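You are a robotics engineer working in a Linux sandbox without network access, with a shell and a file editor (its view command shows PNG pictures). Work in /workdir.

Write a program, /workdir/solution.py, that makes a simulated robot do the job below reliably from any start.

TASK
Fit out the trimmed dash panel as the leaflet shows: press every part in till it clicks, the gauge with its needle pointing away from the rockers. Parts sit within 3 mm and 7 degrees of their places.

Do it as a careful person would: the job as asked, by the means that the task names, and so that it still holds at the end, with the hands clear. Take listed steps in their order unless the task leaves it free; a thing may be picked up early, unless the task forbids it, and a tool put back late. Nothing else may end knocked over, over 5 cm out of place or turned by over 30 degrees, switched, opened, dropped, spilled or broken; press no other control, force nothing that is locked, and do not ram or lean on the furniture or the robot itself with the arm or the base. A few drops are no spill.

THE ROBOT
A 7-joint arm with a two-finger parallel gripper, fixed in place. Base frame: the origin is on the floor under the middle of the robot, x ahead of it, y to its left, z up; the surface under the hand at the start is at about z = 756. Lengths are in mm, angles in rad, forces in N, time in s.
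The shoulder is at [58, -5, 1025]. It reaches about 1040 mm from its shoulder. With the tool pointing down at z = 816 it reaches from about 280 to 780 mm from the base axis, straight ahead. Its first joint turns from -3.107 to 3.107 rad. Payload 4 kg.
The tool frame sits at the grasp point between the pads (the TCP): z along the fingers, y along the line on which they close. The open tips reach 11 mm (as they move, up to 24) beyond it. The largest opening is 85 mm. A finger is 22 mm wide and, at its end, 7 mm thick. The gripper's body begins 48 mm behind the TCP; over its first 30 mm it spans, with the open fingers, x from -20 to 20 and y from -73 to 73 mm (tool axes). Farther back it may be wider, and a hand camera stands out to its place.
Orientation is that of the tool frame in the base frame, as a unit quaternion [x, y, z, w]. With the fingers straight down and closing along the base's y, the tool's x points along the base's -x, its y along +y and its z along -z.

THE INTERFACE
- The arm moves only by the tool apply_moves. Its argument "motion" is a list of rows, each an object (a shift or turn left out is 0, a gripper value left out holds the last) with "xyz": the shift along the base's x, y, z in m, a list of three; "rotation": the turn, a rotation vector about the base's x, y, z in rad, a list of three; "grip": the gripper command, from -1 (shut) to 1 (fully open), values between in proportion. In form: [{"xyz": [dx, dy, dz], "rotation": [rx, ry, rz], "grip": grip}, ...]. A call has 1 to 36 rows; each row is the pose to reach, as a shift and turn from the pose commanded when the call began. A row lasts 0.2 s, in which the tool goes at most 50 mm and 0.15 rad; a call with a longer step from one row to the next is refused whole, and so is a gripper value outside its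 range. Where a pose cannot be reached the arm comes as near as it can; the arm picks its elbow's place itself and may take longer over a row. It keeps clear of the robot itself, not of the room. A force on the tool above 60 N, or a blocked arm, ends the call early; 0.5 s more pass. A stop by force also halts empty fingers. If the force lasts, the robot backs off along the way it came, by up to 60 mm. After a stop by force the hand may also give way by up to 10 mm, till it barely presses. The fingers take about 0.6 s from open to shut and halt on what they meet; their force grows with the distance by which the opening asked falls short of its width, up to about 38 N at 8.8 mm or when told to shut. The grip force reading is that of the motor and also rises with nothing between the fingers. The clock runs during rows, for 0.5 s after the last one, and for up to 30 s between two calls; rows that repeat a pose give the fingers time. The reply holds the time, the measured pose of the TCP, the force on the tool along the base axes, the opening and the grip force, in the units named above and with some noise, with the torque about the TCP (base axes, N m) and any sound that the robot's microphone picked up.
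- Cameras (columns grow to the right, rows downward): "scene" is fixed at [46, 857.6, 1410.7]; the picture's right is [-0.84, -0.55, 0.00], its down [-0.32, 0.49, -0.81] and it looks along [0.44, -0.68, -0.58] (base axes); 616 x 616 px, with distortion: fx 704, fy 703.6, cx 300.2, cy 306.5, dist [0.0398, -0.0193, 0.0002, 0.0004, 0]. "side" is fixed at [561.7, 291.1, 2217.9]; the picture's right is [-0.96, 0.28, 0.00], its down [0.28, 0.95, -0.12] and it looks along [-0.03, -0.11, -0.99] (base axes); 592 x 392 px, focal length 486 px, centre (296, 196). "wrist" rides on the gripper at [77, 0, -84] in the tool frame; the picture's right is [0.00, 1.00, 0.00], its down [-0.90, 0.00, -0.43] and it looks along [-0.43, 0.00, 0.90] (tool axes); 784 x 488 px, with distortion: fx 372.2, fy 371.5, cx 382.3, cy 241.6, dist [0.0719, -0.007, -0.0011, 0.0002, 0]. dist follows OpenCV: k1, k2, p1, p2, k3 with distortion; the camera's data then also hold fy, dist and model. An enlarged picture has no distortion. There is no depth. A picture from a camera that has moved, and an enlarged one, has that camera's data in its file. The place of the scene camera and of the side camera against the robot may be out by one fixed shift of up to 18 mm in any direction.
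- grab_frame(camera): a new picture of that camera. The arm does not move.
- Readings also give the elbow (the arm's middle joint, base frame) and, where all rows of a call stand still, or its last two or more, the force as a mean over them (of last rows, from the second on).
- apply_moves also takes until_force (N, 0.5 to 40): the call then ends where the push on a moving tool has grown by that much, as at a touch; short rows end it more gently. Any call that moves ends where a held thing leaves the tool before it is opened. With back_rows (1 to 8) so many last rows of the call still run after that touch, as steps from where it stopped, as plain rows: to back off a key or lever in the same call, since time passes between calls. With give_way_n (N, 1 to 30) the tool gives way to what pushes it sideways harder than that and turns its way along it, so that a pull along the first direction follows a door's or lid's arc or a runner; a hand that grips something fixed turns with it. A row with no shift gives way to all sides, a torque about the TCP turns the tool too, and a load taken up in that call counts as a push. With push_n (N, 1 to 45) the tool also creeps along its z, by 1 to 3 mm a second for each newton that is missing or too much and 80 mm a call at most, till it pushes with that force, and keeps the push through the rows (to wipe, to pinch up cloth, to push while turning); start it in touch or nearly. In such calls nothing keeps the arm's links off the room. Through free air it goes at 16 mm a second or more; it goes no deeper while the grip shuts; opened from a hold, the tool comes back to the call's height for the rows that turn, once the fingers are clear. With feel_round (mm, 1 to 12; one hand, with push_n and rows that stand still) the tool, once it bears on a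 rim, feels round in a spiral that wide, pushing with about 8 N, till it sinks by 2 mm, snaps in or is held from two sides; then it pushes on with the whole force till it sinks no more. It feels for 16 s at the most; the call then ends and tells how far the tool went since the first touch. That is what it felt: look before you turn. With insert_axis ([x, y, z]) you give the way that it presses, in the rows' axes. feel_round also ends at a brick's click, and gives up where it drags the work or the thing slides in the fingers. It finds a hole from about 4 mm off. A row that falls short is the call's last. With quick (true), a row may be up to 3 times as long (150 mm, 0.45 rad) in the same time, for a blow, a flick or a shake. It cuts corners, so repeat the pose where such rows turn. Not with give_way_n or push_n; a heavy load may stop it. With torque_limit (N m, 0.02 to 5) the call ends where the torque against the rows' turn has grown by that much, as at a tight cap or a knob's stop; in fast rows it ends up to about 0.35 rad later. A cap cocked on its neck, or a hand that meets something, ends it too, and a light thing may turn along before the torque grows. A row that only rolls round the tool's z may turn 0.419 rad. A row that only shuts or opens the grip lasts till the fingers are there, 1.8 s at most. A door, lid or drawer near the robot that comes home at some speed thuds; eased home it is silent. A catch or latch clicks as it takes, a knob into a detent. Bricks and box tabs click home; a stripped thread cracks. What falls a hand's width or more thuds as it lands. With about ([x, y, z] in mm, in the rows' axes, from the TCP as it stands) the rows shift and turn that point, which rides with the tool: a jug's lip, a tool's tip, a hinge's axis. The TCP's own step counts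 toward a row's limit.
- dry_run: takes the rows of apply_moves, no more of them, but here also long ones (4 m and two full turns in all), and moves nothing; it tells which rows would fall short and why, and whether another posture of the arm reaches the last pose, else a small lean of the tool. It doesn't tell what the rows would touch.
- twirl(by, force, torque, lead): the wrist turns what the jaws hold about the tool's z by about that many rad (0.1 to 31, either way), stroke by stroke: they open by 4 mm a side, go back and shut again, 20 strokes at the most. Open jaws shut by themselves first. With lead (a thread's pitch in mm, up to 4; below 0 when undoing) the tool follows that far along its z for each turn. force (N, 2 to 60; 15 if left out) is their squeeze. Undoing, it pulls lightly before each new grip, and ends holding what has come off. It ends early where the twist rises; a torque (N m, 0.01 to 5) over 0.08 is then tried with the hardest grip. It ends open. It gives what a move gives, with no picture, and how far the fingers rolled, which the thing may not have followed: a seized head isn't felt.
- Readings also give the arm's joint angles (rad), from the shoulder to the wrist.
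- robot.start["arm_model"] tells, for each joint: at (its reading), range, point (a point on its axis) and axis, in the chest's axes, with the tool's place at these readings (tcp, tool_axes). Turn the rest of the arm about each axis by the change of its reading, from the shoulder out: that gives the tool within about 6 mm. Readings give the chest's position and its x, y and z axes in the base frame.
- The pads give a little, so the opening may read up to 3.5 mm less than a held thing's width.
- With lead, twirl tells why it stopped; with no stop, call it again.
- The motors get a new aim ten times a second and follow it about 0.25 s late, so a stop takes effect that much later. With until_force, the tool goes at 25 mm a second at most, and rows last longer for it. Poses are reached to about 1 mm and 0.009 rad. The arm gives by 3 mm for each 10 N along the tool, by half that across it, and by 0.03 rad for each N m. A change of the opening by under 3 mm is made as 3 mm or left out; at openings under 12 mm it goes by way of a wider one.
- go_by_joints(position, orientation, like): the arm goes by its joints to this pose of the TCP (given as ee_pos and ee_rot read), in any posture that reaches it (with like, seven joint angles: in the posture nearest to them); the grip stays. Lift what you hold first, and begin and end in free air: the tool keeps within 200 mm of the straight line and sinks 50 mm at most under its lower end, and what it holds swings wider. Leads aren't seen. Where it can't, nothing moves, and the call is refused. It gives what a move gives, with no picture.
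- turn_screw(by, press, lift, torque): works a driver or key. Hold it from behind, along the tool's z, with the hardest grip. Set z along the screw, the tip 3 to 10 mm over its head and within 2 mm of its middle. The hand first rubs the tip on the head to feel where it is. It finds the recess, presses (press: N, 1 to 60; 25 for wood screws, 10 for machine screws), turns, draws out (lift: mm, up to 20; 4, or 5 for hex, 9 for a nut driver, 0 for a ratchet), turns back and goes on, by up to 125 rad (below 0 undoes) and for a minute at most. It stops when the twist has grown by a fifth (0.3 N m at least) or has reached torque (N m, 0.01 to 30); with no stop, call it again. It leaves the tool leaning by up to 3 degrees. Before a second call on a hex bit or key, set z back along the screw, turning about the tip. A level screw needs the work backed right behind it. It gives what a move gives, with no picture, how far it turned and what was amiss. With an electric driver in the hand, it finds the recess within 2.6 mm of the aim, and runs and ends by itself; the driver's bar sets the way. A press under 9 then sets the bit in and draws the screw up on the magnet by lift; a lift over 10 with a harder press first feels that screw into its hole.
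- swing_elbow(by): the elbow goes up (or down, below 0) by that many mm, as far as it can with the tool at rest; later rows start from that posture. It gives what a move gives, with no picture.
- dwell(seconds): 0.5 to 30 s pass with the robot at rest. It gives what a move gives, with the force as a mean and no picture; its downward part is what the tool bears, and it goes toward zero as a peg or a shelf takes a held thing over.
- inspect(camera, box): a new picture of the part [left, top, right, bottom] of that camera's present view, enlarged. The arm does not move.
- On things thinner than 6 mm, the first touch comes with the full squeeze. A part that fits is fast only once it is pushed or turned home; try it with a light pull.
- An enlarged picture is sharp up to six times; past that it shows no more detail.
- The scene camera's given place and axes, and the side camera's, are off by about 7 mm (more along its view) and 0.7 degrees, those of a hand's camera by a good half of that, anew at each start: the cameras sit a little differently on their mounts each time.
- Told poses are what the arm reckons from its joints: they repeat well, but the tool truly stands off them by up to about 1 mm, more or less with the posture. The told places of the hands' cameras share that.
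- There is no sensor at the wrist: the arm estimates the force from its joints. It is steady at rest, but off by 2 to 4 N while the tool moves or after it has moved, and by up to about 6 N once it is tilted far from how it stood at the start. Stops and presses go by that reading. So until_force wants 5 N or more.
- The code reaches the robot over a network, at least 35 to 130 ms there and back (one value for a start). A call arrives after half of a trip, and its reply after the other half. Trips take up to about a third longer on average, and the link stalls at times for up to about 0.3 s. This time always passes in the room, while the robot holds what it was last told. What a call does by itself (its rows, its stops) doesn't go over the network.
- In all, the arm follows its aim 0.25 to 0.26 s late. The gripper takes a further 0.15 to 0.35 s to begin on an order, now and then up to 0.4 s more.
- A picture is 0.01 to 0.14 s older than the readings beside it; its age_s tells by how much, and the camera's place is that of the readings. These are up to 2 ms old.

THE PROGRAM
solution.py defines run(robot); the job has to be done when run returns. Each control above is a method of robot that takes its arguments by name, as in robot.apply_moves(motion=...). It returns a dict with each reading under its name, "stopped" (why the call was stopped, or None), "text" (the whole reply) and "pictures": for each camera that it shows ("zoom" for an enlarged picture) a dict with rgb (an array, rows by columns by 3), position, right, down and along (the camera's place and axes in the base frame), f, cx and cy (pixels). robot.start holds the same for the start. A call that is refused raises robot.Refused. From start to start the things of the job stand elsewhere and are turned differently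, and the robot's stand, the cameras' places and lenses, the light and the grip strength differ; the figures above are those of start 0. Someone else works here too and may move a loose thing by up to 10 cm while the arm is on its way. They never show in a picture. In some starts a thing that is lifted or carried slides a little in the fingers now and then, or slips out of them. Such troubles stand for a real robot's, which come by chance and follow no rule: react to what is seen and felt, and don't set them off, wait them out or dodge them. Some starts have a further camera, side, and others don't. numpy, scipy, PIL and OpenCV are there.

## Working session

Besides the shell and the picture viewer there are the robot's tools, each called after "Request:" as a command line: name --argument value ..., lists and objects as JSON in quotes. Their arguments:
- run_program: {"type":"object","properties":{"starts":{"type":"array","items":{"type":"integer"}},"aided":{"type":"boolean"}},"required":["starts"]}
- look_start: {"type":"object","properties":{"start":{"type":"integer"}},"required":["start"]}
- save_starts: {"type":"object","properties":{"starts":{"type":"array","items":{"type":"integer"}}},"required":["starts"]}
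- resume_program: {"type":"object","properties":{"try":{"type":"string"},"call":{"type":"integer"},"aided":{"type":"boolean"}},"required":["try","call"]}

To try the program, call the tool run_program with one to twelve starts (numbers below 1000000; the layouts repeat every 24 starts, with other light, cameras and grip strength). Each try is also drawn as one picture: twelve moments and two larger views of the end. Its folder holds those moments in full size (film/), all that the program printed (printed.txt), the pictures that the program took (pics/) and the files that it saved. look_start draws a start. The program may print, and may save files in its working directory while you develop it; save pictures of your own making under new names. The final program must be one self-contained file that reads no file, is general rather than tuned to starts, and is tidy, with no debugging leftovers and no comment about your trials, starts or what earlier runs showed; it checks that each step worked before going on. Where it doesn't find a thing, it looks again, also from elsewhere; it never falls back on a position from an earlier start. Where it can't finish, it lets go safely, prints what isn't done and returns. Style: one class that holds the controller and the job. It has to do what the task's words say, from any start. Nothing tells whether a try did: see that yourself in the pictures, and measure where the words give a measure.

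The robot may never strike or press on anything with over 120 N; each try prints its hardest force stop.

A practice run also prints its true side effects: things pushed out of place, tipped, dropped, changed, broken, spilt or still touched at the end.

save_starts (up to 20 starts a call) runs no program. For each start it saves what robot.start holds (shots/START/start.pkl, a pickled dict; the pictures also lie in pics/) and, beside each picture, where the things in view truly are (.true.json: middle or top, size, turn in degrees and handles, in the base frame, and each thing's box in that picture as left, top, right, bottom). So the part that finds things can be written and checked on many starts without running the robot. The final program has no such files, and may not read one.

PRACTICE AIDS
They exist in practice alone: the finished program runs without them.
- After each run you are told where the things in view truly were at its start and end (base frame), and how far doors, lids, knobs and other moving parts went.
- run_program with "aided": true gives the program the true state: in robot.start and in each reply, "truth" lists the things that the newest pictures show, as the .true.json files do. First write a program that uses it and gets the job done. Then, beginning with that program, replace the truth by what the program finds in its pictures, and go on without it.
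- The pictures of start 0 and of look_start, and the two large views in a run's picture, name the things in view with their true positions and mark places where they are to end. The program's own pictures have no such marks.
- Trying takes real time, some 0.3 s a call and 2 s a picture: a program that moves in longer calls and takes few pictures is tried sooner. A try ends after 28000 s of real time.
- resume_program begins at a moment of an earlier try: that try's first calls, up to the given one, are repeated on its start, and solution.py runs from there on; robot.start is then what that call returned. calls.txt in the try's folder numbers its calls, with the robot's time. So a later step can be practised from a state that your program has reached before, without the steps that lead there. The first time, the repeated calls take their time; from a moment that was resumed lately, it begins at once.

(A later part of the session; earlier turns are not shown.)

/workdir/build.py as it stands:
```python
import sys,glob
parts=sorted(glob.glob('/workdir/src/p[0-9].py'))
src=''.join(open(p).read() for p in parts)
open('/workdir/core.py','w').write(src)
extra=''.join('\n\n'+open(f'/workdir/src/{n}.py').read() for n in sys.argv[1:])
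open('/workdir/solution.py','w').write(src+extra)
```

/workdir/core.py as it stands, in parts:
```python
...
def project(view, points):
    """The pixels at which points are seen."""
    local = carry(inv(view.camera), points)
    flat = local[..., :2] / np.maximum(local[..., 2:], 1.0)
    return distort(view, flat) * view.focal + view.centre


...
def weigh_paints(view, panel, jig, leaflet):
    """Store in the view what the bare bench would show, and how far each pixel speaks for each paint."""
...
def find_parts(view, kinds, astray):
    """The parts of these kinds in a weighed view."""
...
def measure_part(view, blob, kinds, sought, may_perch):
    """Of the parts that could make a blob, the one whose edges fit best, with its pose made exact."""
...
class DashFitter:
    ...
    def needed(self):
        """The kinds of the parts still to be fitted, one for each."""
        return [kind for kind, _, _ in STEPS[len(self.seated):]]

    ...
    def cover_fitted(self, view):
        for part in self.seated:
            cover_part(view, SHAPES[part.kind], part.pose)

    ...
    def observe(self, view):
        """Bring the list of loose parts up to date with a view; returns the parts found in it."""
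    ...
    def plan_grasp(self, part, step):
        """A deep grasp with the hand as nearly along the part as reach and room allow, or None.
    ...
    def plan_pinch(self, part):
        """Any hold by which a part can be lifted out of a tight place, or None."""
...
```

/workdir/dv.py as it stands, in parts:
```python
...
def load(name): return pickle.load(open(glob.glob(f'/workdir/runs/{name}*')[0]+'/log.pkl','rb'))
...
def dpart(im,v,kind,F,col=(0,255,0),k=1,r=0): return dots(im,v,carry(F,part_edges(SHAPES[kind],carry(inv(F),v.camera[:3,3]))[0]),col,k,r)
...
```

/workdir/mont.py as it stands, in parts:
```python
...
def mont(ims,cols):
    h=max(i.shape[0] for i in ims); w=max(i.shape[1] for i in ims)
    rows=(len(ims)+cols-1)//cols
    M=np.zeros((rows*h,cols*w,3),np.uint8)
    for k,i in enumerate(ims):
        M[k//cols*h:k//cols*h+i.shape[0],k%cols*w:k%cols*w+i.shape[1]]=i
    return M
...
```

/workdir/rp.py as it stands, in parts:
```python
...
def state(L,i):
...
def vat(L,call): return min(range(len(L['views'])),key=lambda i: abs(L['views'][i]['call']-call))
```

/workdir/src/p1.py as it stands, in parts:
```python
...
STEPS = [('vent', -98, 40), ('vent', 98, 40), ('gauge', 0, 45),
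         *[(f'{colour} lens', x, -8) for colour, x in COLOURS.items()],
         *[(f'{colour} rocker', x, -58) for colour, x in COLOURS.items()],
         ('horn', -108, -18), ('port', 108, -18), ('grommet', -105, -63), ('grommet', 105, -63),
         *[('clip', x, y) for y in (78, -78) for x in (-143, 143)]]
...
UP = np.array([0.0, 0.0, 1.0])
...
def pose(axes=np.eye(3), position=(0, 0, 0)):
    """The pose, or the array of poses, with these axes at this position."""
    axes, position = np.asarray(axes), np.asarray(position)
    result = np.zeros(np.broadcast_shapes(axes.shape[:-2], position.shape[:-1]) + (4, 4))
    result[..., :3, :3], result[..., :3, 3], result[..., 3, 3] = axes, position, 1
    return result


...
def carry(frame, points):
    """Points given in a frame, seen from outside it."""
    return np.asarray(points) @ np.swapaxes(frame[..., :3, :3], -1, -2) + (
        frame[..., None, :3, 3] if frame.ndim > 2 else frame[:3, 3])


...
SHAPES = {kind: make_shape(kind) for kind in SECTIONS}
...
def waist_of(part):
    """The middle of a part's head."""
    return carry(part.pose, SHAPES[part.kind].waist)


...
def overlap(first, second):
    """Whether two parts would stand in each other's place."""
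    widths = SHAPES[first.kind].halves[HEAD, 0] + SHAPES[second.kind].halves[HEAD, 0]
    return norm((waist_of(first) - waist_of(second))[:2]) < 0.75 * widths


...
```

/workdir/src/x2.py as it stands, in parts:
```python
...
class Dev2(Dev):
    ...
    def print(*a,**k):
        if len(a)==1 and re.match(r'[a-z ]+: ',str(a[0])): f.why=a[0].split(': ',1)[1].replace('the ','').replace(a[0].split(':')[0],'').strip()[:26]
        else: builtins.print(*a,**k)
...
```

```bash
cd /workdir && for f in src/dev.py src/x2.py src/x3.py ed.py dv.py rp.py g1.py sh.py lg.py; do echo "=== $f"; cat $f; done
```

```text
=== src/dev.py
import pickle, inspect, time, traceback
np.set_printoptions(suppress=True, precision=2, linewidth=200)
class Rec:
    def __init__(s, robot): s.r=robot; s.start=robot.start; s.Refused=robot.Refused; s.log=[]; s.last=None
    def __getattr__(s, name):
        def call(**kw):
            try: r=getattr(s.r,name)(**kw)
            except s.Refused as e: s.log.append((name,kw,str(e))); print('REFUSED',name,e); raise
            s.log.append((name,kw,r)); s.last=r; return r
        return call
class Dev(DashFitter):
    views=[]
    def snapshot(s, box=None):
        v=DashFitter.snapshot(s,box)
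        s.views.append(dict(call=len(s.robot.log),tag=[f.function for f in inspect.stack()[1:4]],pic=list(s.robot.last['pictures'].values())[0],tool=v.tool,opening=s.opening,mount=s.mount,panel=s.panel,jig=s.jig,leaflet=s.leaflet,
            seated=[(p.kind,p.pose) for p in s.seated],loose=[(p.kind,p.pose) for p in s.loose],held=s.held and (s.held.kind,s.held.pose),truth=s.robot.last.get('truth')))
        return v
def dev(robot,job):
    r=Rec(robot); f=Dev(r); t=time.process_time()
    try: job(f)
    except Exception: traceback.print_exc(file=__import__('sys').stdout)
    print('cpu',round(time.process_time()-t,1),'calls',len(r.log),'t',f.reply['t'])
    pickle.dump(dict(views=f.views,log=r.log,start=robot.start,mount=f.mount,panel=f.panel),open('log.pkl','wb'))
=== src/x2.py
import os,builtins
TR=open('trace.txt','w') if 'runs' in os.getcwd() else None
class Dev2(Dev):
    tr=[]
    def fit(s,step):
        s.tr=[]; t=s.reply['t']; s.odd=False; c=len(s.robot.log)
        try: Dev.fit(s,step)
        finally:
            print(step[0],'#%d %.0fs'%(c,s.reply['t']-t),*s.tr,file=TR,flush=True)
            if s.odd: print('>',step[0],'#%d %.0fs'%(c,s.reply['t']-t),*[x for x in s.tr if x[0] not in 'hpecl'])
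    def follow(s,path,opening=None,**o):
        ok=Dev.follow(s,path,opening,**o); r=s.reply
        if 'feel_round' in o: s.tr.append('F' if 'sank' in (r['stopped'] or '') else 'F[%s]'%(r['stopped'] or '')[:90])
        elif not ok and 'until_force' not in o: s.tr.append('STOP#%d[%s]'%(len(s.robot.log),r['stopped'][18:44]))
        if r.get('heard'): s.tr.append('%s@%.0f'%(r['heard'],r['contact_force'][2]))
        return ok
    def examine(s,*a):
        p=Dev.examine(s,*a); s.tr.append('x-' if p is None else 'x%.2f'%p.share+('' if p.pose[2,2]>.95 else '!%.1f'%p.pose[2,2])+('' if p.kind==s.needed()[0] else p.kind)+('' if s.on_table(p) else '^')+'P'*p.perched); return p
    def confirm(s,part):
        b=waist_of(part); Dev.confirm(s,part); s.tr.append('c(%.1f %.1f %.1f)'%tuple(s.tool[:3,:3].T@(waist_of(part)-b)))
    def grasp(s,part,step):
        Dev.grasp(s,part,step); s.tr.append('PINCH'*s.held.rough+'l%.1f,w%.1f,b%.1f'%(tool_angles(s.aim)[1],s.opening-s.held.width,tip_depth(s.opening)-waist_of(s.held)[2]))
    def measure_hold(s,*a):
        b=s.held.pose; v=Dev.measure_hold(s,*a); w=SHAPES[s.held.kind].waist; d=carry(s.held.pose,w)-carry(b,w)
        s.tr.append('h(%.1f %.1f %.1f %.0f)'%(*d,np.degrees(np.arcsin(np.cross(b[:3,2],s.held.pose[:3,2])[1])))); return v
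    def enter(s,goal,panel,sp):
        s.tr.append('p(%.1f %.1f %.1f)'%tuple((panel-s.panel)[:3,3])); r=Dev.enter(s,goal,panel,sp)
        e=(inv(goal)@s.tool)[:3,3]; s.tr.append('e(%.1f %.1f)'%tuple(e[:2])+('' if r else 'OUT')); return r
    def part_in_hole(s,step):
        p=Dev.part_in_hole(s,step); s.tr.append('H-' if p is None else 'H%.2f'%p.share+('/%.0f'%np.degrees(wrap(yaw_of(p.pose)-yaw_of(s.panel))))*(p.kind=='gauge')); return p
    def set_down(s):
        s.tr.append('DOWN#%d'%len(s.robot.log)); return Dev.set_down(s)
    def search(s):
        for v in Dev.search(s): s.tr.append('S'); s.odd=True; yield v
    def recover(s):
        s.odd=True; s.tr.append('R#%d[%s]'%(len(s.robot.log),s.why)); return Dev.recover(s)
Job=Dev2
def run(robot):
    global print
    r=Rec(robot); f=Job(r); t=time.process_time()
    def print(*a,**k):
        if len(a)==1 and re.match(r'[a-z ]+: ',str(a[0])): f.why=a[0].split(': ',1)[1].replace('the ','').replace(a[0].split(':')[0],'').strip()[:26]
        else: builtins.print(*a,**k)
    try: f.run()
    except Exception: traceback.print_exc(file=__import__('sys').stdout)
    print('cpu',round(time.process_time()-t,1),'calls',len(r.log),'t',f.reply['t'],'feels',sum('feel_round' in kw for n,kw,_ in r.log))
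    pickle.dump(dict(views=f.views,log=r.log,start=robot.start,mount=f.mount,panel=f.panel),open('log.pkl','wb'))
=== src/x3.py
class Dev3(Dev2):
    rng=None; dropped=-1
    def travel(s,goal,opening=None):
        if s.rng is None: s.rng=np.random.default_rng(int(abs(s.robot.start['pictures']['wrist']['f']*10))+SEED)
        if s.held and s.dropped<len(s.seated) and inspect.stack()[1].function=='insert' and DROP(len(s.seated)):
            s.dropped=len(s.seated); path=s.route(goal,None)
            if path is not None and len(path)>3:
                k=s.rng.integers(0,len(path)-2); w=s.opening
                if k: Dev.follow(s,path[:k])
                Dev.follow(s,path[k:k+5],min(85,w+14)); s.set_opening(0); s.tr.append('DROP')
                raise RuntimeError('dropped')
        return Dev2.travel(s,goal,opening)
SEED=0
DROP=lambda n: True
Job=Dev3
=== ed.py
def sub(f,a,b):
    f='/workdir/src/'+f+'.py' if '.' not in f else f
    s=open(f).read(); assert s.count(a)==1,(f,s.count(a),a); open(f,'w').write(s.replace(a,b))
def between(f,a,b,new):
    f='/workdir/src/'+f+'.py' if '.' not in f else f
    s=open(f).read(); assert s.count(a)==1,(f,s.count(a),a); i=s.index(a); j=s.index(b,i+len(a)) if b else len(s); open(f,'w').write(s[:i]+new+s[j:])
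=== dv.py
from core import *
import pickle,time,glob,sys
from mont import mont
np.set_printoptions(suppress=True,precision=2,linewidth=200)
def load(name): return pickle.load(open(glob.glob(f'/workdir/runs/{name}*')[0]+'/log.pkl','rb'))
def V(l,mount=None):
    v=make_view(l['pic'],l['tool']@(l['mount'] if mount is None else mount)); v.tool=l['tool']; v.opening=l['opening']
    for pc in hand_pieces(l['opening']): fill_solid(v.cover,v,carry(v.tool,pc),255,.7)
    return v
def bgr(v,k=1): return cv2.resize(v.rgb[...,::-1].astype(np.uint8),None,fx=k,fy=k,interpolation=cv2.INTER_CUBIC)
def dots(im,v,pts,col=(0,255,0),k=1,r=0):
    for q in project(v,pts):
        if abs(q).max()<5000: cv2.circle(im,tuple(int(x) for x in np.round((q+.5)*k-.5)),r,col,-1)
    return im
def dpart(im,v,kind,F,col=(0,255,0),k=1,r=0): return dots(im,v,carry(F,part_edges(SHAPES[kind],carry(inv(F),v.camera[:3,3]))[0]),col,k,r)
def kind_of(n):
    for k in ('vent','gauge','horn','port','grommet','clip'):
        if k in n.split(): return k
    return n.split()[0]+' '+n.split()[-1]
=== rp.py
from lg import *
class Fake:
    class Refused(Exception): pass
    def __init__(s,L): s.start=L['start']
def state(L,i):
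    l=L['views'][i]; f=DashFitter(Fake(L))
    f.panel,f.mount,f.leaflet=l['panel'],l['mount'],l['leaflet']
    f.jig=l.get('jig',f.panel)
    mk=lambda k,p: SimpleNamespace(kind=k,pose=p,seen=1,score=300,quality=1,support=f.panel[2,3]-50)
    f.seated=[mk(*x) for x in l['seated']]; f.loose=[mk(*x) for x in l['loose']]
    f.tool=f.aim=l['tool']; f.opening=l['opening']
    if l['held']: f.held=SimpleNamespace(kind=l['held'][0],pose=l['held'][1],width=l['opening'],rough=False)
    return f
def vat(L,call): return min(range(len(L['views'])),key=lambda i: abs(L['views'][i]['call']-call))
=== g1.py
from lg import *
def tr(L,a,b,name):
    for i in range(a-1,b):
        n,kw,r=L['log'][i]
        if isinstance(r,str): continue
        if 'ee_pos' not in r: print(i+1,n); continue
        tool=np.array(r['ee_pos'])
        ts=sorted([t for t in r.get('truth',[]) if name in t['name']],key=lambda t:norm(np.array(t['centre'])-tool))
        o={k:v for k,v in kw.items() if k!='motion'} if n=='apply_moves' else ''
        print(i+1,n[:5],o,tool,'F',np.array(r['contact_force']),'w',r['gripper_width'],r['grip_force'],(np.array(ts[0]['centre']),np.array(ts[0]['centre'])-tool,ts[0]['tilt']) if ts else '',r.get('heard',''),(r['stopped'] or '')[:60])
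if __name__=='__main__':
    L=load(sys.argv[1]); print(L['panel'][:3,3]); tr(L,int(sys.argv[2]),int(sys.argv[3]),sys.argv[4])
=== sh.py
from rp import *
def shots(L,calls,k=1,crop=None,cols=2,out='tmp/a.png'):
    ims=[]
    for c in calls:
        i=vat(L,c); l=L['views'][i]; v=V(l); im=(255*(bgr(v,k)/255.)**0.7).astype(np.uint8)
        nx=L['views'][min(i+1,len(L['views'])-1)]
        for kind,F in (nx if l['tag'][1] in('examine','search','view_bench') else l)['loose']:
            if carry(inv(v.camera),F[:3,3])[2]>30: dpart(im,v,kind,F,k=k)
        if crop: im=np.ascontiguousarray(im[int(crop[1]*k):int(crop[3]*k),int(crop[0]*k):int(crop[2]*k)])
        cv2.putText(im,'%d %s'%(l['call'],l['tag'][1] if l['tag'][0]=='look_at' else l['tag'][0]),(3,18),0,.6,(0,255,255),2); ims.append(im)
    cv2.imwrite(out,mont(ims,cols))
if __name__=='__main__':
    L=load(sys.argv[1]); calls=[int(c) for c in sys.argv[2].split(',')]
    if len(sys.argv)>3: shots(L,calls,1.3,(232,60,532,330),4)
    else: shots(L,calls,.66,None,3)
=== lg.py
from dv import *
def show(L,a,b):
    for i in range(a,min(b,len(L['log']))):
        n,kw,r=L['log'][i]
        if isinstance(r,str): print(i+1,n,'REFUSED',r); continue
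        if n in('grab_frame','inspect'): print(i+1,n); continue
        m=kw.get('motion',[{}]); o={k:v for k,v in kw.items() if k!='motion'} if n=='apply_moves' else ''
        T=pose(Rotation.from_quat(r['ee_rot']).as_matrix(),r['ee_pos'])
        print(i+1,n[:5],len(m),np.round(np.array(m[-1].get('xyz',[0,0,0]))*1000,1),'g%.1f'%((m[-1]['grip']+1)*42.5) if 'grip' in m[-1] else '',o,'t%.1f'%r['t'],np.array(r['ee_pos']),'hl',np.array(tool_angles(T)),'F',np.array(r['contact_force']),'w',r['gripper_width'],r['grip_force'],r.get('heard',''),(r['stopped'] or '')[:50])
if __name__=='__main__':
    L=load(sys.argv[1]); show(L,int(sys.argv[2])-1,int(sys.argv[3]))
```

```bash
cd /workdir && python build.py dev x2 && cat > p6.py <<'EOF'
from rp import *
from g1 import *
for run,c in (('016_start9',90),('016_start9',92),('016_start9',94),('016_start10',218),('016_start10',220),('013_start2',355),('013_start2',323),('013_start2',311),('014_start10',116),('014_start9',316),('014_start9',90),('014_start9',103)):
    L=load(run); i=vat(L,c); l=L['views'][i]; f=state(L,i); f.loose=[p for p in f.loose if p.kind!=f.needed()[0]]; step=STEPS[len(f.seated)]; f.astray=[step[0]]; v=V(l); t=time.time()
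    ps=f.observe(v)
    if not ps:
        print(run,c,'nothing',[(p.kind,round(p.seen,2),round(p.quality,2),p.support) for p in find_parts(v,sorted(set(f.needed())),f.astray)]); continue
    p=min(ps,key=lambda q:norm(project(v,waist_of(q))-(382,190))); t1=time.time(); m=measure_part(v,p.blob,sorted(set(f.needed())),step[0],True); t2=time.time()
    f.loose=[o for o in f.loose if not overlap(o,m)]+[m]; cen=carry(m.pose,UP*SHAPES[m.kind].height/2)
    T=min(l['truth'],key=lambda t:norm(t['centre']-cen))
    print(run,c,m.kind,round(m.share,2),'seen %.2f'%m.seen,m.perched,'err',cen-T['centre'],'tilt %.0f'%np.degrees(np.arccos(m.pose[2,2])),T['tilt'],round(t1-t,1),round(t2-t1,1),bool(f.plan_grasp(m,step)),bool(f.plan_pinch(m)))
EOF
python p6.py; python sh.py 016_start9 90,92,94
```

```text
016_start9 90 vent 0.91 seen 0.76 True err [0.81 0.41 0.2 ] tilt 16 18 0.5 2.0 True True
016_start9 92 vent 0.91 seen 0.75 True err [0.58 0.16 0.72] tilt 18 18 0.5 2.2 True True
016_start9 94 nothing []
016_start10 218 green lens 0.66 seen 1.00 False err [0.17 0.37 0.99] tilt 0 0 0.5 0.3 True True
016_start10 220 green lens 0.65 seen 1.00 False err [-0.19  0.32  0.99] tilt 0 0 0.4 0.4 True True
013_start2 355 grommet 0.75 seen 1.00 False err [-0.35  0.25  0.75] tilt 72 71 0.2 0.7 False True
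013_start2 323 grommet 0.68 seen 1.00 True err [-0.53  0.19  0.82] tilt 72 71 0.3 0.6 False True
013_start2 311 grommet 0.4 seen 1.00 False err [1.26 1.07 2.56] tilt 97 71 0.2 0.6 True True
014_start10 116 gauge 0.68 seen 1.00 False err [1.02 1.09 1.19] tilt 0 0 0.8 0.3 False True
014_start9 316 yellow lens 0.7 seen 1.00 False err [-0.29  0.38  0.73] tilt 77 77 0.6 0.3 True True
014_start9 90 vent 0.87 seen 1.00 False err [ 0.59  0.6  -0.11] tilt 72 73 0.7 2.0 True True
014_start9 103 vent 0.75 seen 1.00 False err [ 0.02  0.21 -0.12] tilt 73 73 0.4 1.8 True True
```

View /workdir/tmp/a.png

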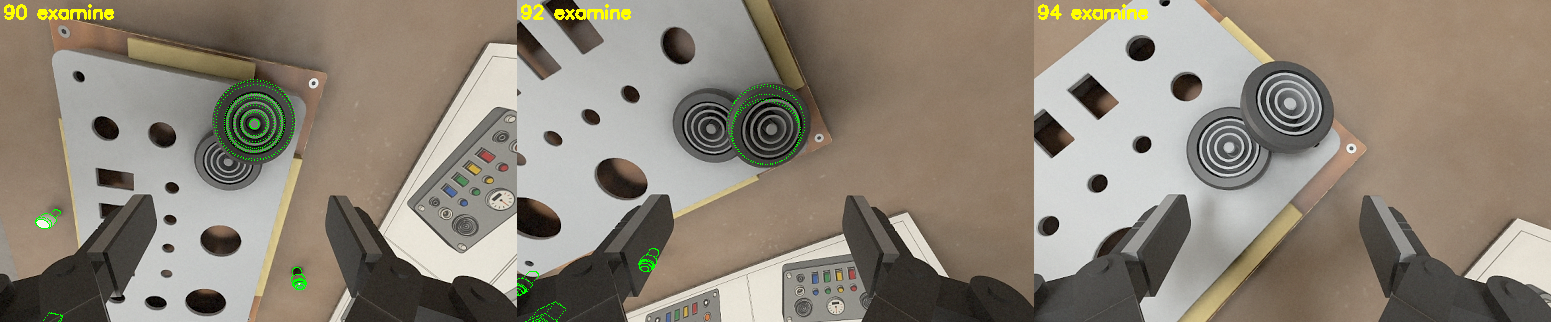

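```bash
cd /workdir && sed -i 's/^DROP=.*/DROP=lambda n: n in (7,9,11,12,13,15,17)/' src/x3.py && python build.py dev x2 x3
```

```text
(no output)
```

Request:
run_program --starts '[11,12,13,14]' --aided true

```text
start 11: the program ran to its end; ended at 1062 s after 655 calls; force stops 0; side effects: none; picture: runs/017_start11/film.png
truly, at the start (base frame, mm): round air vent middle [230.0, 554.0, 754.0], turned -74.0 degrees; round air vent middle [288.0, 436.0, 754.0], turned 25.0 degrees; round gauge middle [744.0, 113.0, 755.0], turned 21.0 degrees; orange horn button middle [868.0, 108.0, 754.0], turned -48.0 degrees; white accessory port middle [701.0, -90.0, 753.0], turned -169.0 degrees; cable grommet middle [367.0, 575.0, 749.0], turned -26.0 degrees; cable grommet middle [162.0, 502.0, 749.0], turned -125.0 degrees; white push clip middle [335.0, 85.0, 751.0], turned 19.0 degrees; white push clip middle [211.0, 266.0, 751.0], turned 17.0 degrees; white push clip middle [231.0, 392.0, 751.0], turned 137.0 degrees; white push clip middle [232.0, 232.0, 751.0], turned -104.0 degrees; red pilot lens middle [489.0, 37.0, 753.0], turned 173.0 degrees; red rocker middle [337.0, 151.0, 755.0], turned 129.0 degrees; yellow pilot lens middle [631.0, 153.0, 753.0], turned 123.0 degrees; yellow rocker middle [570.0, -119.0, 755.0], turned 134.0 degrees; green pilot lens middle [300.0, 191.0, 753.0], turned 33.0 degrees
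truly, at the end (base frame, mm): round air vent middle [415.0, 342.0, 786.0], turned -72.0 degrees; round air vent middle [554.0, 203.0, 786.0], turned 26.0 degrees; round gauge middle [488.0, 276.0, 784.0], turned -43.0 degrees; orange horn button middle [367.0, 308.0, 789.0], turned 132.0 degrees; white accessory port middle [519.0, 155.0, 786.0], turned 14.0 degrees; cable grommet middle [485.0, 126.0, 789.0], turned -71.0 degrees; cable grommet middle [337.0, 274.0, 789.0], turned -129.0 degrees; white push clip middle [300.0, 291.0, 787.0], turned 138.0 degrees; white push clip middle [612.0, 198.0, 787.0], turned 16.0 degrees; white push clip middle [410.0, 401.0, 787.0], turned 139.0 degrees; white push clip middle [502.0, 88.0, 787.0], turned -134.0 degrees; red pilot lens middle [410.0, 279.0, 789.0], turned 173.0 degrees; red rocker middle [375.0, 244.0, 787.0], turned 135.0 degrees; yellow pilot lens middle [437.0, 252.0, 789.0], turned 154.0 degrees; yellow rocker middle [402.0, 217.0, 787.0], turned 135.0 degrees; green pilot lens middle [464.0, 225.0, 789.0], turned 11.0 degrees
> gauge #61 43s x0.68 R#65[is no longer where it was] H- S x0.65 H0.65/2 snap@25
> green rocker #198 68s x0.78 DROP R#208[dropped] H- S S S S S x0.75!0.1 snap@21
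> horn #255 130s x0.59 DROP R#265[dropped] H- S S S S x0.59grommetP x0.88grommet S S x0.61!-1.0P R#292[must be grasped anew] DOWN#293 H- S x0.87grommet x0.67!0.3 snap@-2
> port #323 147s x0.76 DROP R#333[dropped] H- S S S x0.72!0.2 R#349[must be grasped anew] DOWN#350 H- S x0.65!0.1 R#366[must be grasped anew] DOWN#367 H- S x0.66!0.1 R#383[must be grasped anew] DOWN#384 H- S x0.65!0.1 STOP#400[the held thing left the to] R#400[has slipped] H- S x0.77 snap@19
> grommet #422 96s S S S S S S x0.82 DROP R#444[dropped] H- S x0.84 F[] snap@23
> grommet #468 66s x0.81!-1.0 R#475[must be grasped anew] DOWN#476 H- S x0.79!-0.0 snap@20
> clip #504 42s x0.79 DROP R#514[dropped] H- S x0.74 snap@17
> clip #555 70s x0.75 DROP R#565[dropped] H- S x0.68!0.0 PINCHl-0.0,w0.0,b2.9 R#577[must be grasped anew] DOWN#578 H- S x0.81!0.0 snap@21
> clip #604 83s S S S S S S S x0.83!0.0 PINCHl0.5,w0.0,b4.1 R#625[must be grasped anew] DOWN#626 H- S x0.78!0.4 snap@18
All parts have clicked in.
cpu 71.2 calls 655 t 1062.1 feels 2

start 12: the program ran to its end; ended at 484 s after 305 calls; force stops 0; side effects: none; picture: runs/017_start12/film.png
truly, at the start (base frame, mm): round air vent middle [414.0, 614.0, 754.0], turned -112.0 degrees; round air vent middle [357.0, 802.0, 754.0], turned -50.0 degrees; round gauge middle [808.0, 12.0, 755.0], turned 11.0 degrees; orange horn button middle [464.0, 129.0, 754.0], turned 116.0 degrees; white accessory port middle [749.0, 174.0, 753.0], turned -156.0 degrees; cable grommet middle [157.0, 437.0, 749.0], turned 65.0 degrees; cable grommet middle [130.0, 690.0, 749.0], turned -50.0 degrees; white push clip middle [268.0, 546.0, 751.0], turned 159.0 degrees; white push clip middle [199.0, 612.0, 751.0], turned 61.0 degrees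; white push clip middle [305.0, 253.0, 751.0], turned -38.0 degrees; white push clip middle [68.0, 566.0, 751.0], turned 72.0 degrees; red pilot lens middle [703.0, 268.0, 753.0], turned 147.0 degrees; red rocker middle [634.0, 179.0, 755.0], turned -5.0 degrees; yellow pilot lens middle [575.0, 13.0, 753.0], turned -19.0 degrees; yellow rocker middle [388.0, 239.0, 755.0], turned 97.0 degrees; green pilot lens middle [670.0, 215.0, 753.0], turned -109.0 degrees
truly, at the end (base frame, mm): round air vent middle [589.0, 308.0, 786.0], turned -112.0 degrees; round air vent middle [451.0, 447.0, 786.0], turned -41.0 degrees; round gauge middle [523.0, 381.0, 784.0], turned -43.0 degrees; orange horn button middle [464.0, 129.0, 754.0], turned 116.0 degrees; white accessory port middle [749.0, 174.0, 753.0], turned -156.0 degrees; cable grommet middle [157.0, 437.0, 749.0], turned 65.0 degrees; cable grommet middle [130.0, 690.0, 749.0], turned -50.0 degrees; white push clip middle [268.0, 546.0, 751.0], turned 159.0 degrees; white push clip middle [199.0, 612.0, 751.0], turned 61.0 degrees; white push clip middle [305.0, 253.0, 751.0], turned -38.0 degrees; white push clip middle [68.0, 566.0, 751.0], turned 72.0 degrees; red pilot lens middle [446.0, 384.0, 789.0], turned 145.0 degrees; red rocker middle [410.0, 349.0, 787.0], turned -44.0 degrees; yellow pilot lens middle [472.0, 357.0, 789.0], turned -20.0 degrees; yellow rocker middle [437.0, 322.0, 787.0], turned 135.0 degrees; green pilot lens middle [499.0, 331.0, 789.0], turned -122.0 degrees
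> red rocker #159 45s x0.76 DROP R#169[dropped] H- S x0.78^ snap@18
> green rocker #211 162s x0.76 DROP R#221[dropped] H- S S S x- S S S S S S S S S S S S x- S S x- S S S S S S S S S S S S S S S S S S S S
Stopped, as no green rocker was found.
Not fitted: green rocker, blue rocker, horn, port, grommet, grommet, clip, clip, clip, clip.
cpu 42.7 calls 305 t 483.6 feels 1

start 13: the program ran to its end; ended at 1318 s after 809 calls; force stops 0; side effects: none; picture: runs/017_start13/film.png
truly, at the start (base frame, mm): round air vent middle [120.0, 621.0, 754.0], turned -104.0 degrees; round air vent middle [57.0, 470.0, 754.0], turned 114.0 degrees; round gauge middle [559.0, 158.0, 755.0], turned -170.0 degrees; orange horn button middle [604.0, 51.0, 754.0], turned -157.0 degrees; white accessory port middle [512.0, 465.0, 753.0], turned -133.0 degrees; cable grommet middle [-71.0, 597.0, 749.0], turned 29.0 degrees; cable grommet middle [405.0, 574.0, 749.0], turned -137.0 degrees; white push clip middle [170.0, 569.0, 751.0], turned 74.0 degrees; white push clip middle [185.0, 402.0, 751.0], turned 14.0 degrees; white push clip middle [151.0, 513.0, 751.0], turned 67.0 degrees; white push clip middle [264.0, 301.0, 751.0], turned 150.0 degrees; red pilot lens middle [460.0, 223.0, 753.0], turned 99.0 degrees; red rocker middle [342.0, 221.0, 755.0], turned 126.0 degrees; yellow pilot lens middle [703.0, 258.0, 753.0], turned 93.0 degrees; yellow rocker middle [207.0, 343.0, 755.0], turned 132.0 degrees; green pilot lens middle [627.0, 272.0, 753.0], turned 20.0 degrees
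truly, at the end (base frame, mm): round air vent middle [308.0, 518.0, 786.0], turned -105.0 degrees; round air vent middle [447.0, 380.0, 786.0], turned 117.0 degrees; round gauge middle [381.0, 453.0, 784.0], turned -48.0 degrees; orange horn button middle [260.0, 484.0, 789.0], turned 36.0 degrees; white accessory port middle [414.0, 332.0, 786.0], turned -97.0 degrees; cable grommet middle [380.0, 302.0, 789.0], turned 130.0 degrees; cable grommet middle [231.0, 450.0, 789.0], turned -136.0 degrees; white push clip middle [506.0, 376.0, 787.0], turned -86.0 degrees; white push clip middle [396.0, 265.0, 787.0], turned 49.0 degrees; white push clip middle [303.0, 577.0, 787.0], turned 106.0 degrees; white push clip middle [193.0, 466.0, 787.0], turned -39.0 degrees; red pilot lens middle [303.0, 455.0, 789.0], turned 101.0 degrees; red rocker middle [268.0, 420.0, 787.0], turned -44.0 degrees; yellow pilot lens middle [330.0, 429.0, 789.0], turned 82.0 degrees; yellow rocker middle [295.0, 393.0, 787.0], turned 135.0 degrees; green pilot lens middle [357.0, 402.0, 789.0], turned 9.0 degrees
> red rocker #160 66s x0.73 DROP R#170[dropped] H- S x0.73!0.1 R#182[must be grasped anew] DOWN#183 STOP#185[ the held thing left the t] H- S x0.76!0.1 snap@20
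> green rocker #223 49s x0.75 DROP R#233[dropped] H- S x0.75 snap@20
> horn #273 378s x0.63 DROP R#283[dropped] H- S x0.62!0.4^ x0.59!0.4^ x0.63!0.4^ R#299[must be grasped anew] DOWN#300 H- S x0.90grommet x- x0.59!0.3 R#320[must be grasped anew] DOWN#321 H- S x0.90grommet x- x0.61!0.3 R#341[must be grasped anew] DOWN#342 H- S x0.90grommet x- x0.59!0.3 R#362[must be grasped anew] DOWN#363 H- S x0.91grommet x- x0.61!0.3 R#383[must be grasped anew] DOWN#384 H- S x0.90grommet x- x0.60!0.3 R#404[must be grasped anew] DOWN#405 H- S x0.91grommet x- x0.60!0.3 R#425[must be grasped anew] DOWN#426 STOP#428[the held thing left the to] H- S x0.90grommet x- x- x0.90grommet S S S S S x0.69!-1.0P R#458[must be grasped anew] DOWN#459 H- S x0.66!0.3 snap@18
> port #487 51s x0.75 DROP R#496[dropped] H- S S S x0.77 snap@19
> grommet #524 46s x0.78 DROP R#534[dropped] H- S x0.76 snap@28
> grommet #558 63s x0.69!0.4 PINCHl-0.0,w0.0,b8.8 R#565[must be grasped anew] DOWN#566 H- S x0.76!0.4P F snap@21
> clip #594 47s x0.72 DROP R#604[dropped] H- S x0.78!0.4 snap@15
> clip #626 74s x0.73!-1.0 R#633[must be grasped anew] DOWN#634 H- S x0.78!0.4 R#648[fingers met something besi] H- S x0.80!0.4 snap@16
> clip #670 176s x0.74 DROP R#679[dropped] H- S x0.73!-1.0 R#691[must be grasped anew] DOWN#692 H- S x0.70!-1.0 R#708[must be grasped anew] DOWN#709 H- S x0.82!0.0 R#725[must be grasped anew] DOWN#726 H- S x0.81!0.0 R#742[must be grasped anew] DOWN#743 H- S x0.79!0.4 F snap@19
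> clip #772 53s x0.84!0.4 R#779[must be grasped anew] DOWN#780 H- S x0.80 snap@22
All parts have clicked in.
cpu 83.4 calls 809 t 1318.3 feels 4

start 14: the program ran to its end; ended at 924 s after 599 calls; force stops 0; side effects: none; picture: runs/017_start14/film.png
truly, at the start (base frame, mm): round air vent middle [337.0, 672.0, 754.0], turned 20.0 degrees; round air vent middle [102.0, 760.0, 754.0], turned 178.0 degrees; round gauge middle [331.0, 231.0, 755.0], turned -54.0 degrees; orange horn button middle [767.0, 300.0, 754.0], turned 104.0 degrees; white accessory port middle [548.0, 149.0, 753.0], turned 17.0 degrees; cable grommet middle [456.0, 532.0, 749.0], turned -155.0 degrees; cable grommet middle [178.0, 596.0, 749.0], turned 8.0 degrees; white push clip middle [-35.0, 704.0, 751.0], turned 127.0 degrees; white push clip middle [127.0, 403.0, 751.0], turned -64.0 degrees; white push clip middle [216.0, 515.0, 751.0], turned -89.0 degrees; white push clip middle [206.0, 470.0, 751.0], turned 19.0 degrees; red pilot lens middle [217.0, 297.0, 753.0], turned 166.0 degrees; red rocker middle [755.0, 169.0, 755.0], turned -156.0 degrees; yellow pilot lens middle [682.0, 27.0, 753.0], turned -118.0 degrees; yellow rocker middle [618.0, 295.0, 755.0], turned -152.0 degrees; green pilot lens middle [683.0, 100.0, 753.0], turned -150.0 degrees
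truly, at the end (base frame, mm): round air vent middle [484.0, 344.0, 786.0], turned 19.0 degrees; round air vent middle [345.0, 483.0, 786.0], turned -179.0 degrees; round gauge middle [418.0, 417.0, 784.0], turned -45.0 degrees; orange horn button middle [656.0, 122.0, 754.0], turned 97.0 degrees; white accessory port middle [548.0, 149.0, 753.0], turned 17.0 degrees; cable grommet middle [456.0, 532.0, 749.0], turned -155.0 degrees; cable grommet middle [178.0, 596.0, 749.0], turned 8.0 degrees; white push clip middle [-35.0, 704.0, 751.0], turned 127.0 degrees; white push clip middle [127.0, 403.0, 751.0], turned -64.0 degrees; white push clip middle [216.0, 515.0, 751.0], turned -89.0 degrees; white push clip middle [206.0, 470.0, 751.0], turned 19.0 degrees; red pilot lens middle [340.0, 420.0, 789.0], turned 166.0 degrees; red rocker middle [305.0, 385.0, 787.0], turned 135.0 degrees; yellow pilot lens middle [367.0, 393.0, 789.0], turned -111.0 degrees; yellow rocker middle [332.0, 358.0, 787.0], turned 135.0 degrees; green pilot lens middle [394.0, 366.0, 789.0], turned -146.0 degrees
> red rocker #157 52s x0.77 DROP R#167[dropped] H- S x0.73P snap@19
> green rocker #210 47s x0.76 DROP R#220[dropped] H- S x0.74^ snap@22
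> horn #262 523s x0.66 DROP R#272[dropped] H- S x0.59!0.3^ R#284[must be grasped anew] DOWN#285 H- S x0.91grommet x0.63!0.2 R#303[must be grasped anew] DOWN#304 H- S x0.66!0.3 R#320[must be grasped anew] DOWN#321 H- S x0.66!0.3 R#337[must be grasped anew] DOWN#338 H- S x0.65!0.2 R#354[must be grasped anew] DOWN#355 H- S x0.64!0.2 R#371[must be grasped anew] DOWN#372 H- S x0.65!0.2 R#388[must be grasped anew] DOWN#389 H- S x0.65!0.2 R#405[must be grasped anew] DOWN#406 H- S x0.66!0.3 R#422[must be grasped anew] DOWN#423 H- S x0.65!0.3 R#439[must be grasped anew] DOWN#440 H- S x0.65!0.3 R#456[must be grasped anew] DOWN#457 H- S x0.66!0.3 R#473[must be grasped anew] DOWN#474 H- S x0.65!0.2 R#490[must be grasped anew] DOWN#491 H- S x0.66!0.2 R#507[must be grasped anew] DOWN#508 H- S x0.67!0.2 R#524[must be grasped anew] DOWN#525 H- S x0.65!0.2 R#541[must be grasped anew] DOWN#542 H- S x0.66!0.2 R#558[must be grasped anew] DOWN#559 H- S x0.64!0.2 R#575[must be grasped anew] DOWN#576 H- S x0.65!0.2 R#592[must be grasped anew] DOWN#593
Stopped, as the horn could not be fitted.
Not fitted: horn, port, grommet, grommet, clip, clip, clip, clip.
cpu 63.4 calls 599 t 923.8 feels 1
```

```bash
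cd /workdir && python g1.py 017_start12 211 232 "green rocker" | cut -c1-200; python sh.py 017_start12 221,223,225,227,229,231,233,235,237; grep horn runs/017_start14/trace.txt | cut -c1-1200
```

```text
[491.58 349.99 789.58]
211 apply {} [436.7 322.7 860.4] F [ 0.1 -0.9 -1.3] w 0.0 21.6   
212 apply {} [846.6   9.  804.4] F [-1.4  0.8 -0.5] w 85.3 0.1   
213 grab_frame
214 apply {} [896.9  45.7 801.8] F [-0.9  1.5  0.1] w 46.4 0.1   
215 grab_frame
216 apply {'until_force': 7} [896.1  46.6 770.1] F [-2.5  1.4  1.4] w 46.4 0.0   
217 apply {} [896.1  46.6 770.2] F [-2.5  1.2  1.5] w 35.9 28.6   
218 apply {} [896.1  46.7 814.8] F [-1.1  1.1  0.8] w 35.9 28.9   
219 apply {} [627.4 199.5 840.1] F [-1.   3.6  1.7] w 35.9 28.7   
220 apply {} [490.9 276.6 853. ] F [0.7 4.  2.1] w 50.0 0.1   
221 apply {} [492.4 276.5 851.8] F [-0.4  4.3  2. ] w 0.0 21.9   
222 apply {} [492.3 276.5 882.7] F [-1.   4.1  1.4] w 0.0 22.7   
223 apply {} [432.  279.2 859.6] F [-0.8  0.   0.2] w 85.3 0.1   
224 grab_frame
225 apply {} [479.  272.9 955.1] F [ 0.1  0.  -0.9] w 85.3 0.0   
226 grab_frame
227 apply {} [478.6 273.  954.9] F [ 0.1 -0.1 -0.9] w 85.3 0.1   
228 grab_frame
229 apply {} [496.  263.4 954.5] F [0.3 1.7 0.5] w 85.3 0.1   
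230 grab_frame
231 apply {} [571.2 316.9 845.6] F [ 0.3 -1.8 -1.1] w 85.3 0.1   
232 grab_frame
horn #262 523s x0.66 c(-0.4 -0.3 -0.1) l0.2,w-0.4,b8.4 DROP R#272[dropped] H- S x0.59!0.3^ c(0.1 0.1 0.2) l0.0,w-0.4,b2.0 R#284[must be grasped anew] DOWN#285 h(-0.4 0.2 -0.0 0) H- S x0.91grommet x0.63!0.2 c(-0.3 -0.1 0.0) l0.3,w-0.4,b6.1 R#303[must be grasped anew] DOWN#304 h(-0.0 0.1 -0.1 0) H- S x0.66!0.3 c(-0.1 0.0 -0.0) l0.3,w-0.4,b6.6 R#320[must be grasped anew] DOWN#321 h(-0.1 0.2 -0.1 0) H- S x0.66!0.3 c(-0.1 -0.3 0.0) l0.3,w-0.4,b5.9 R#337[must be grasped anew] DOWN#338 h(0.3 0.1 -0.0 0) H- S x0.65!0.2 c(-0.2 0.0 -0.0) l0.3,w-0.4,b6.4 R#354[must be grasped anew] DOWN#355 h(-0.1 0.1 -0.1 0) H- S x0.64!0.2 c(0.0 -0.4 0.1) l0.3,w-0.4,b6.8 R#371[must be grasped anew] DOWN#372 h(-0.1 0.1 -0.0 0) H- S x0.65!0.2 c(-0.1 -0.2 -0.0) l0.3,w-0.4,b6.7 R#388[must be grasped anew] DOWN#389 h(-0.1 0.1 -0.0 1) H- S x0.65!0.2 c(-0.3 0.2 -0.1) l0.3,w-0.4,b6.2 R#405[must be grasped anew] DOWN#406 h(0.0 0.2 -0.0 0) H- S x0.66!0.3 c(-0.3 -0.2 -0.1) l0.3,w0.1,b6.8 R#422[must be grasped anew] DOWN#423 h(0.1 0.2 0.0 0) H- S x0.65!0.3 c(-0.2 -0.1 -0.1) l0.3,w-0.4,b6.1 R#439[must be grasped anew] DOWN#440 h(0.3 0.1 0.0 0) H- S x0.65!0.3 c(-0.2 -0.2 -0.0) l0.3,w0.1,b6.3 R#456[must be grasped anew] DO
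```

View /workdir/tmp/a.png

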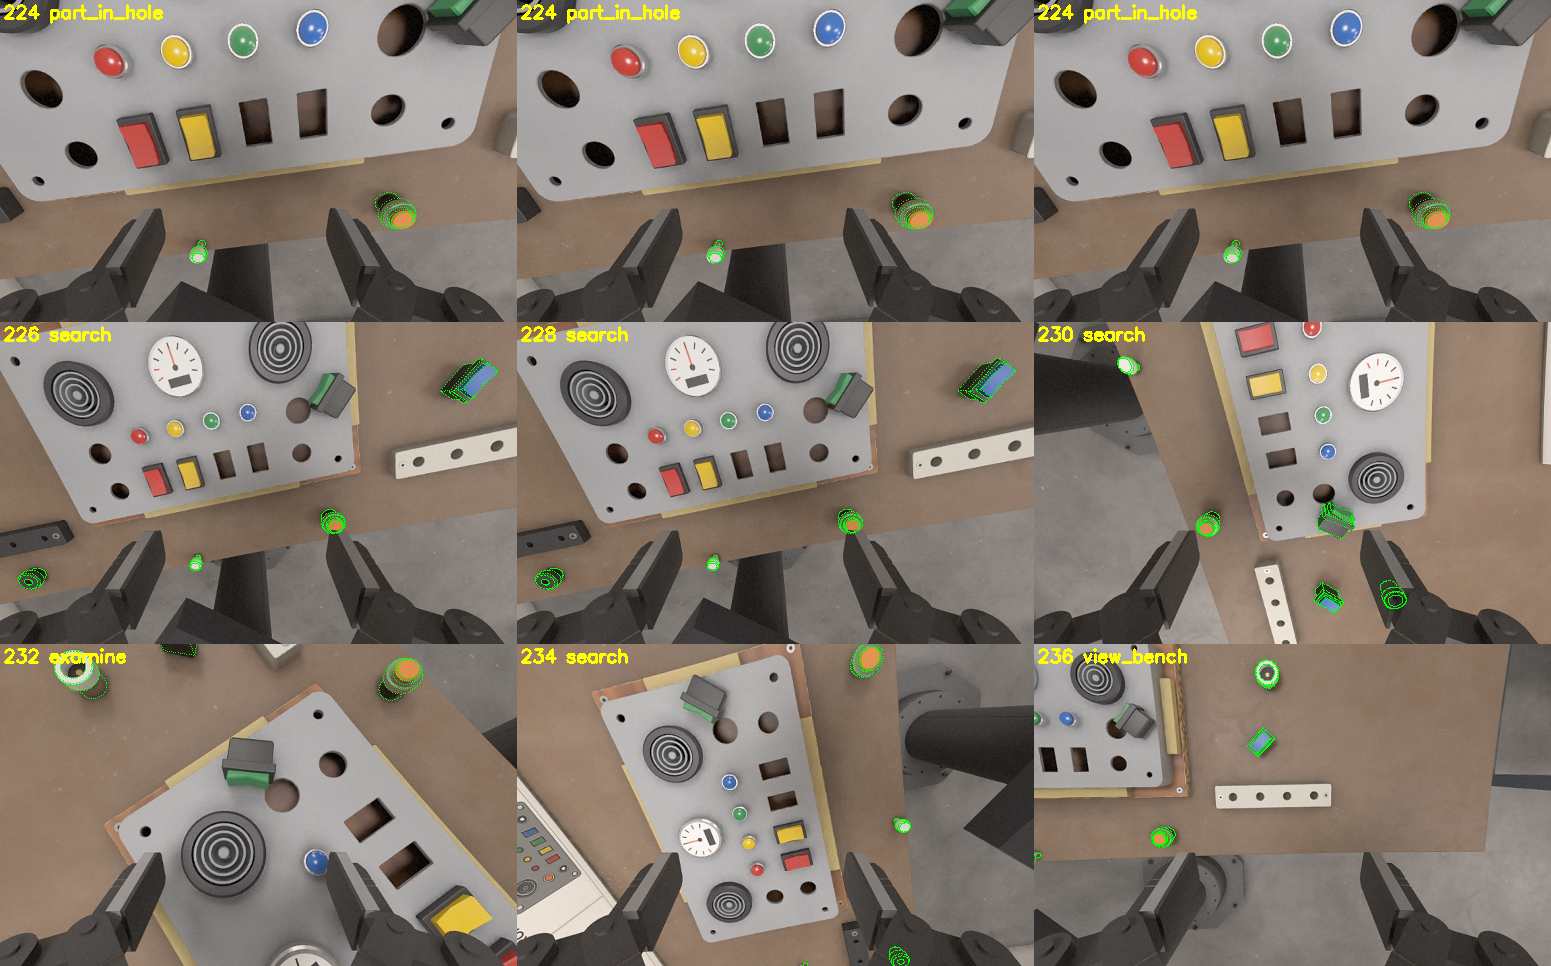

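```bash
cd /workdir && cat > q1.py <<'EOF'
from rp import *
run=sys.argv[1]; L=load(run); ims=[]
for c in map(int,sys.argv[2].split(',')):
    i=vat(L,c); l=L['views'][i]; f=state(L,i); f.astray=f.needed()[:1]; v=V(l)
    f.cover_fitted(v); weigh_paints(v,f.panel,f.jig,f.leaflet)
    import core
    old=core.explain_blob
    def eb(view,blob,kinds,astray):
        g=old(view,blob,kinds,astray); r,cc=np.nonzero(blob)
        print(c,'blob',int(cc.mean()),int(r.mean()),len(r),[(x.kind,round(float(x.score)),round(float(x.quality),2),round(float(x.seen),2),round(x.pose[2,2],1),round(x.support)) for x in g[:2]]); return g
    core.explain_blob=eb
    ps=core.find_parts(v,sorted(set(f.needed())),f.astray); core.explain_blob=old
    ev=np.max(list(v.evidence.values()),0)
    im=bgr(v); 
    for p in ps: dpart(im,v,p.kind,p.pose)
    ims+=[im,np.dstack([np.clip(x*255,0,255).astype(np.uint8) for x in (v.bare*.6,ev,v.evidence['black'])])]
cv2.imwrite('tmp/a.png',mont(ims,2))
EOF
python q1.py 017_start12 226,232,234
```

```text
226 blob 711 88 2425 [('blue rocker', 1065, 0.59, 1.0, np.float64(1.0), 740), ('blue rocker', 1002, 0.58, 1.0, np.float64(1.0), 740)]
226 blob 487 101 982 [('green rocker', 206, 0.17, 1.0, np.float64(0.1), 790), ('green rocker', 161, 0.14, 1.0, np.float64(0.1), 790)]
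226 blob 48 388 827 [('grommet', 639, 0.74, 1.0, np.float64(1.0), 740), ('green rocker', 301, 0.26, 0.7, np.float64(-1.0), 740)]
226 blob 296 365 184 [('clip', 152, 0.54, 1.0, np.float64(1.0), 740), ('port', 45, 0.08, 1.0, np.float64(1.0), 740)]
226 blob 507 301 131 [('horn', 143, 0.67, 0.44, np.float64(1.0), 740)]
232 blob 111 35 2236 [('port', 536, 0.65, 1.0, np.float64(1.0), 740), ('clip', 219, 0.55, 1.0, np.float64(1.0), 740)]
232 blob 374 202 1764 [('green rocker', 246, 0.25, 1.0, np.float64(0.1), 790), ('green rocker', 184, 0.19, 1.0, np.float64(0.1), 790)]
232 blob 615 40 1196 [('horn', 494, 0.71, 1.0, np.float64(1.0), 740), ('clip', 0, 0.0, -0.0, np.float64(1.0), 740)]
232 blob 272 7 785 [('green rocker', 252, 0.79, 0.24, np.float64(-1.0), 740), ('grommet', 251, 0.78, 0.45, np.float64(1.0), 740)]
232 blob 352 386 93 [('grommet', 9, 0.04, 0.4, np.float64(1.0), 790), ('green rocker', 0, -0.0, 0.07, np.float64(-1.0), 790)]
232 blob 483 355 88 [('green rocker', 18, 0.11, 0.18, np.float64(-1.0), 790), ('grommet', 18, 0.27, 0.11, np.float64(1.0), 790)]
234 blob 531 22 1265 [('horn', 436, 0.81, 1.0, np.float64(1.0), 740), ('clip', 5, 0.06, 0.24, np.float64(1.0), 740)]
234 blob 284 99 701 [('green rocker', 170, 0.15, 1.0, np.float64(0.1), 790), ('green rocker', 139, 0.16, 1.0, np.float64(0.1), 790)]
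234 blob 582 275 229 [('clip', 172, 0.56, 1.0, np.float64(1.0), 740), ('port', 0, -0.0, 0.19, np.float64(1.0), 740)]
```

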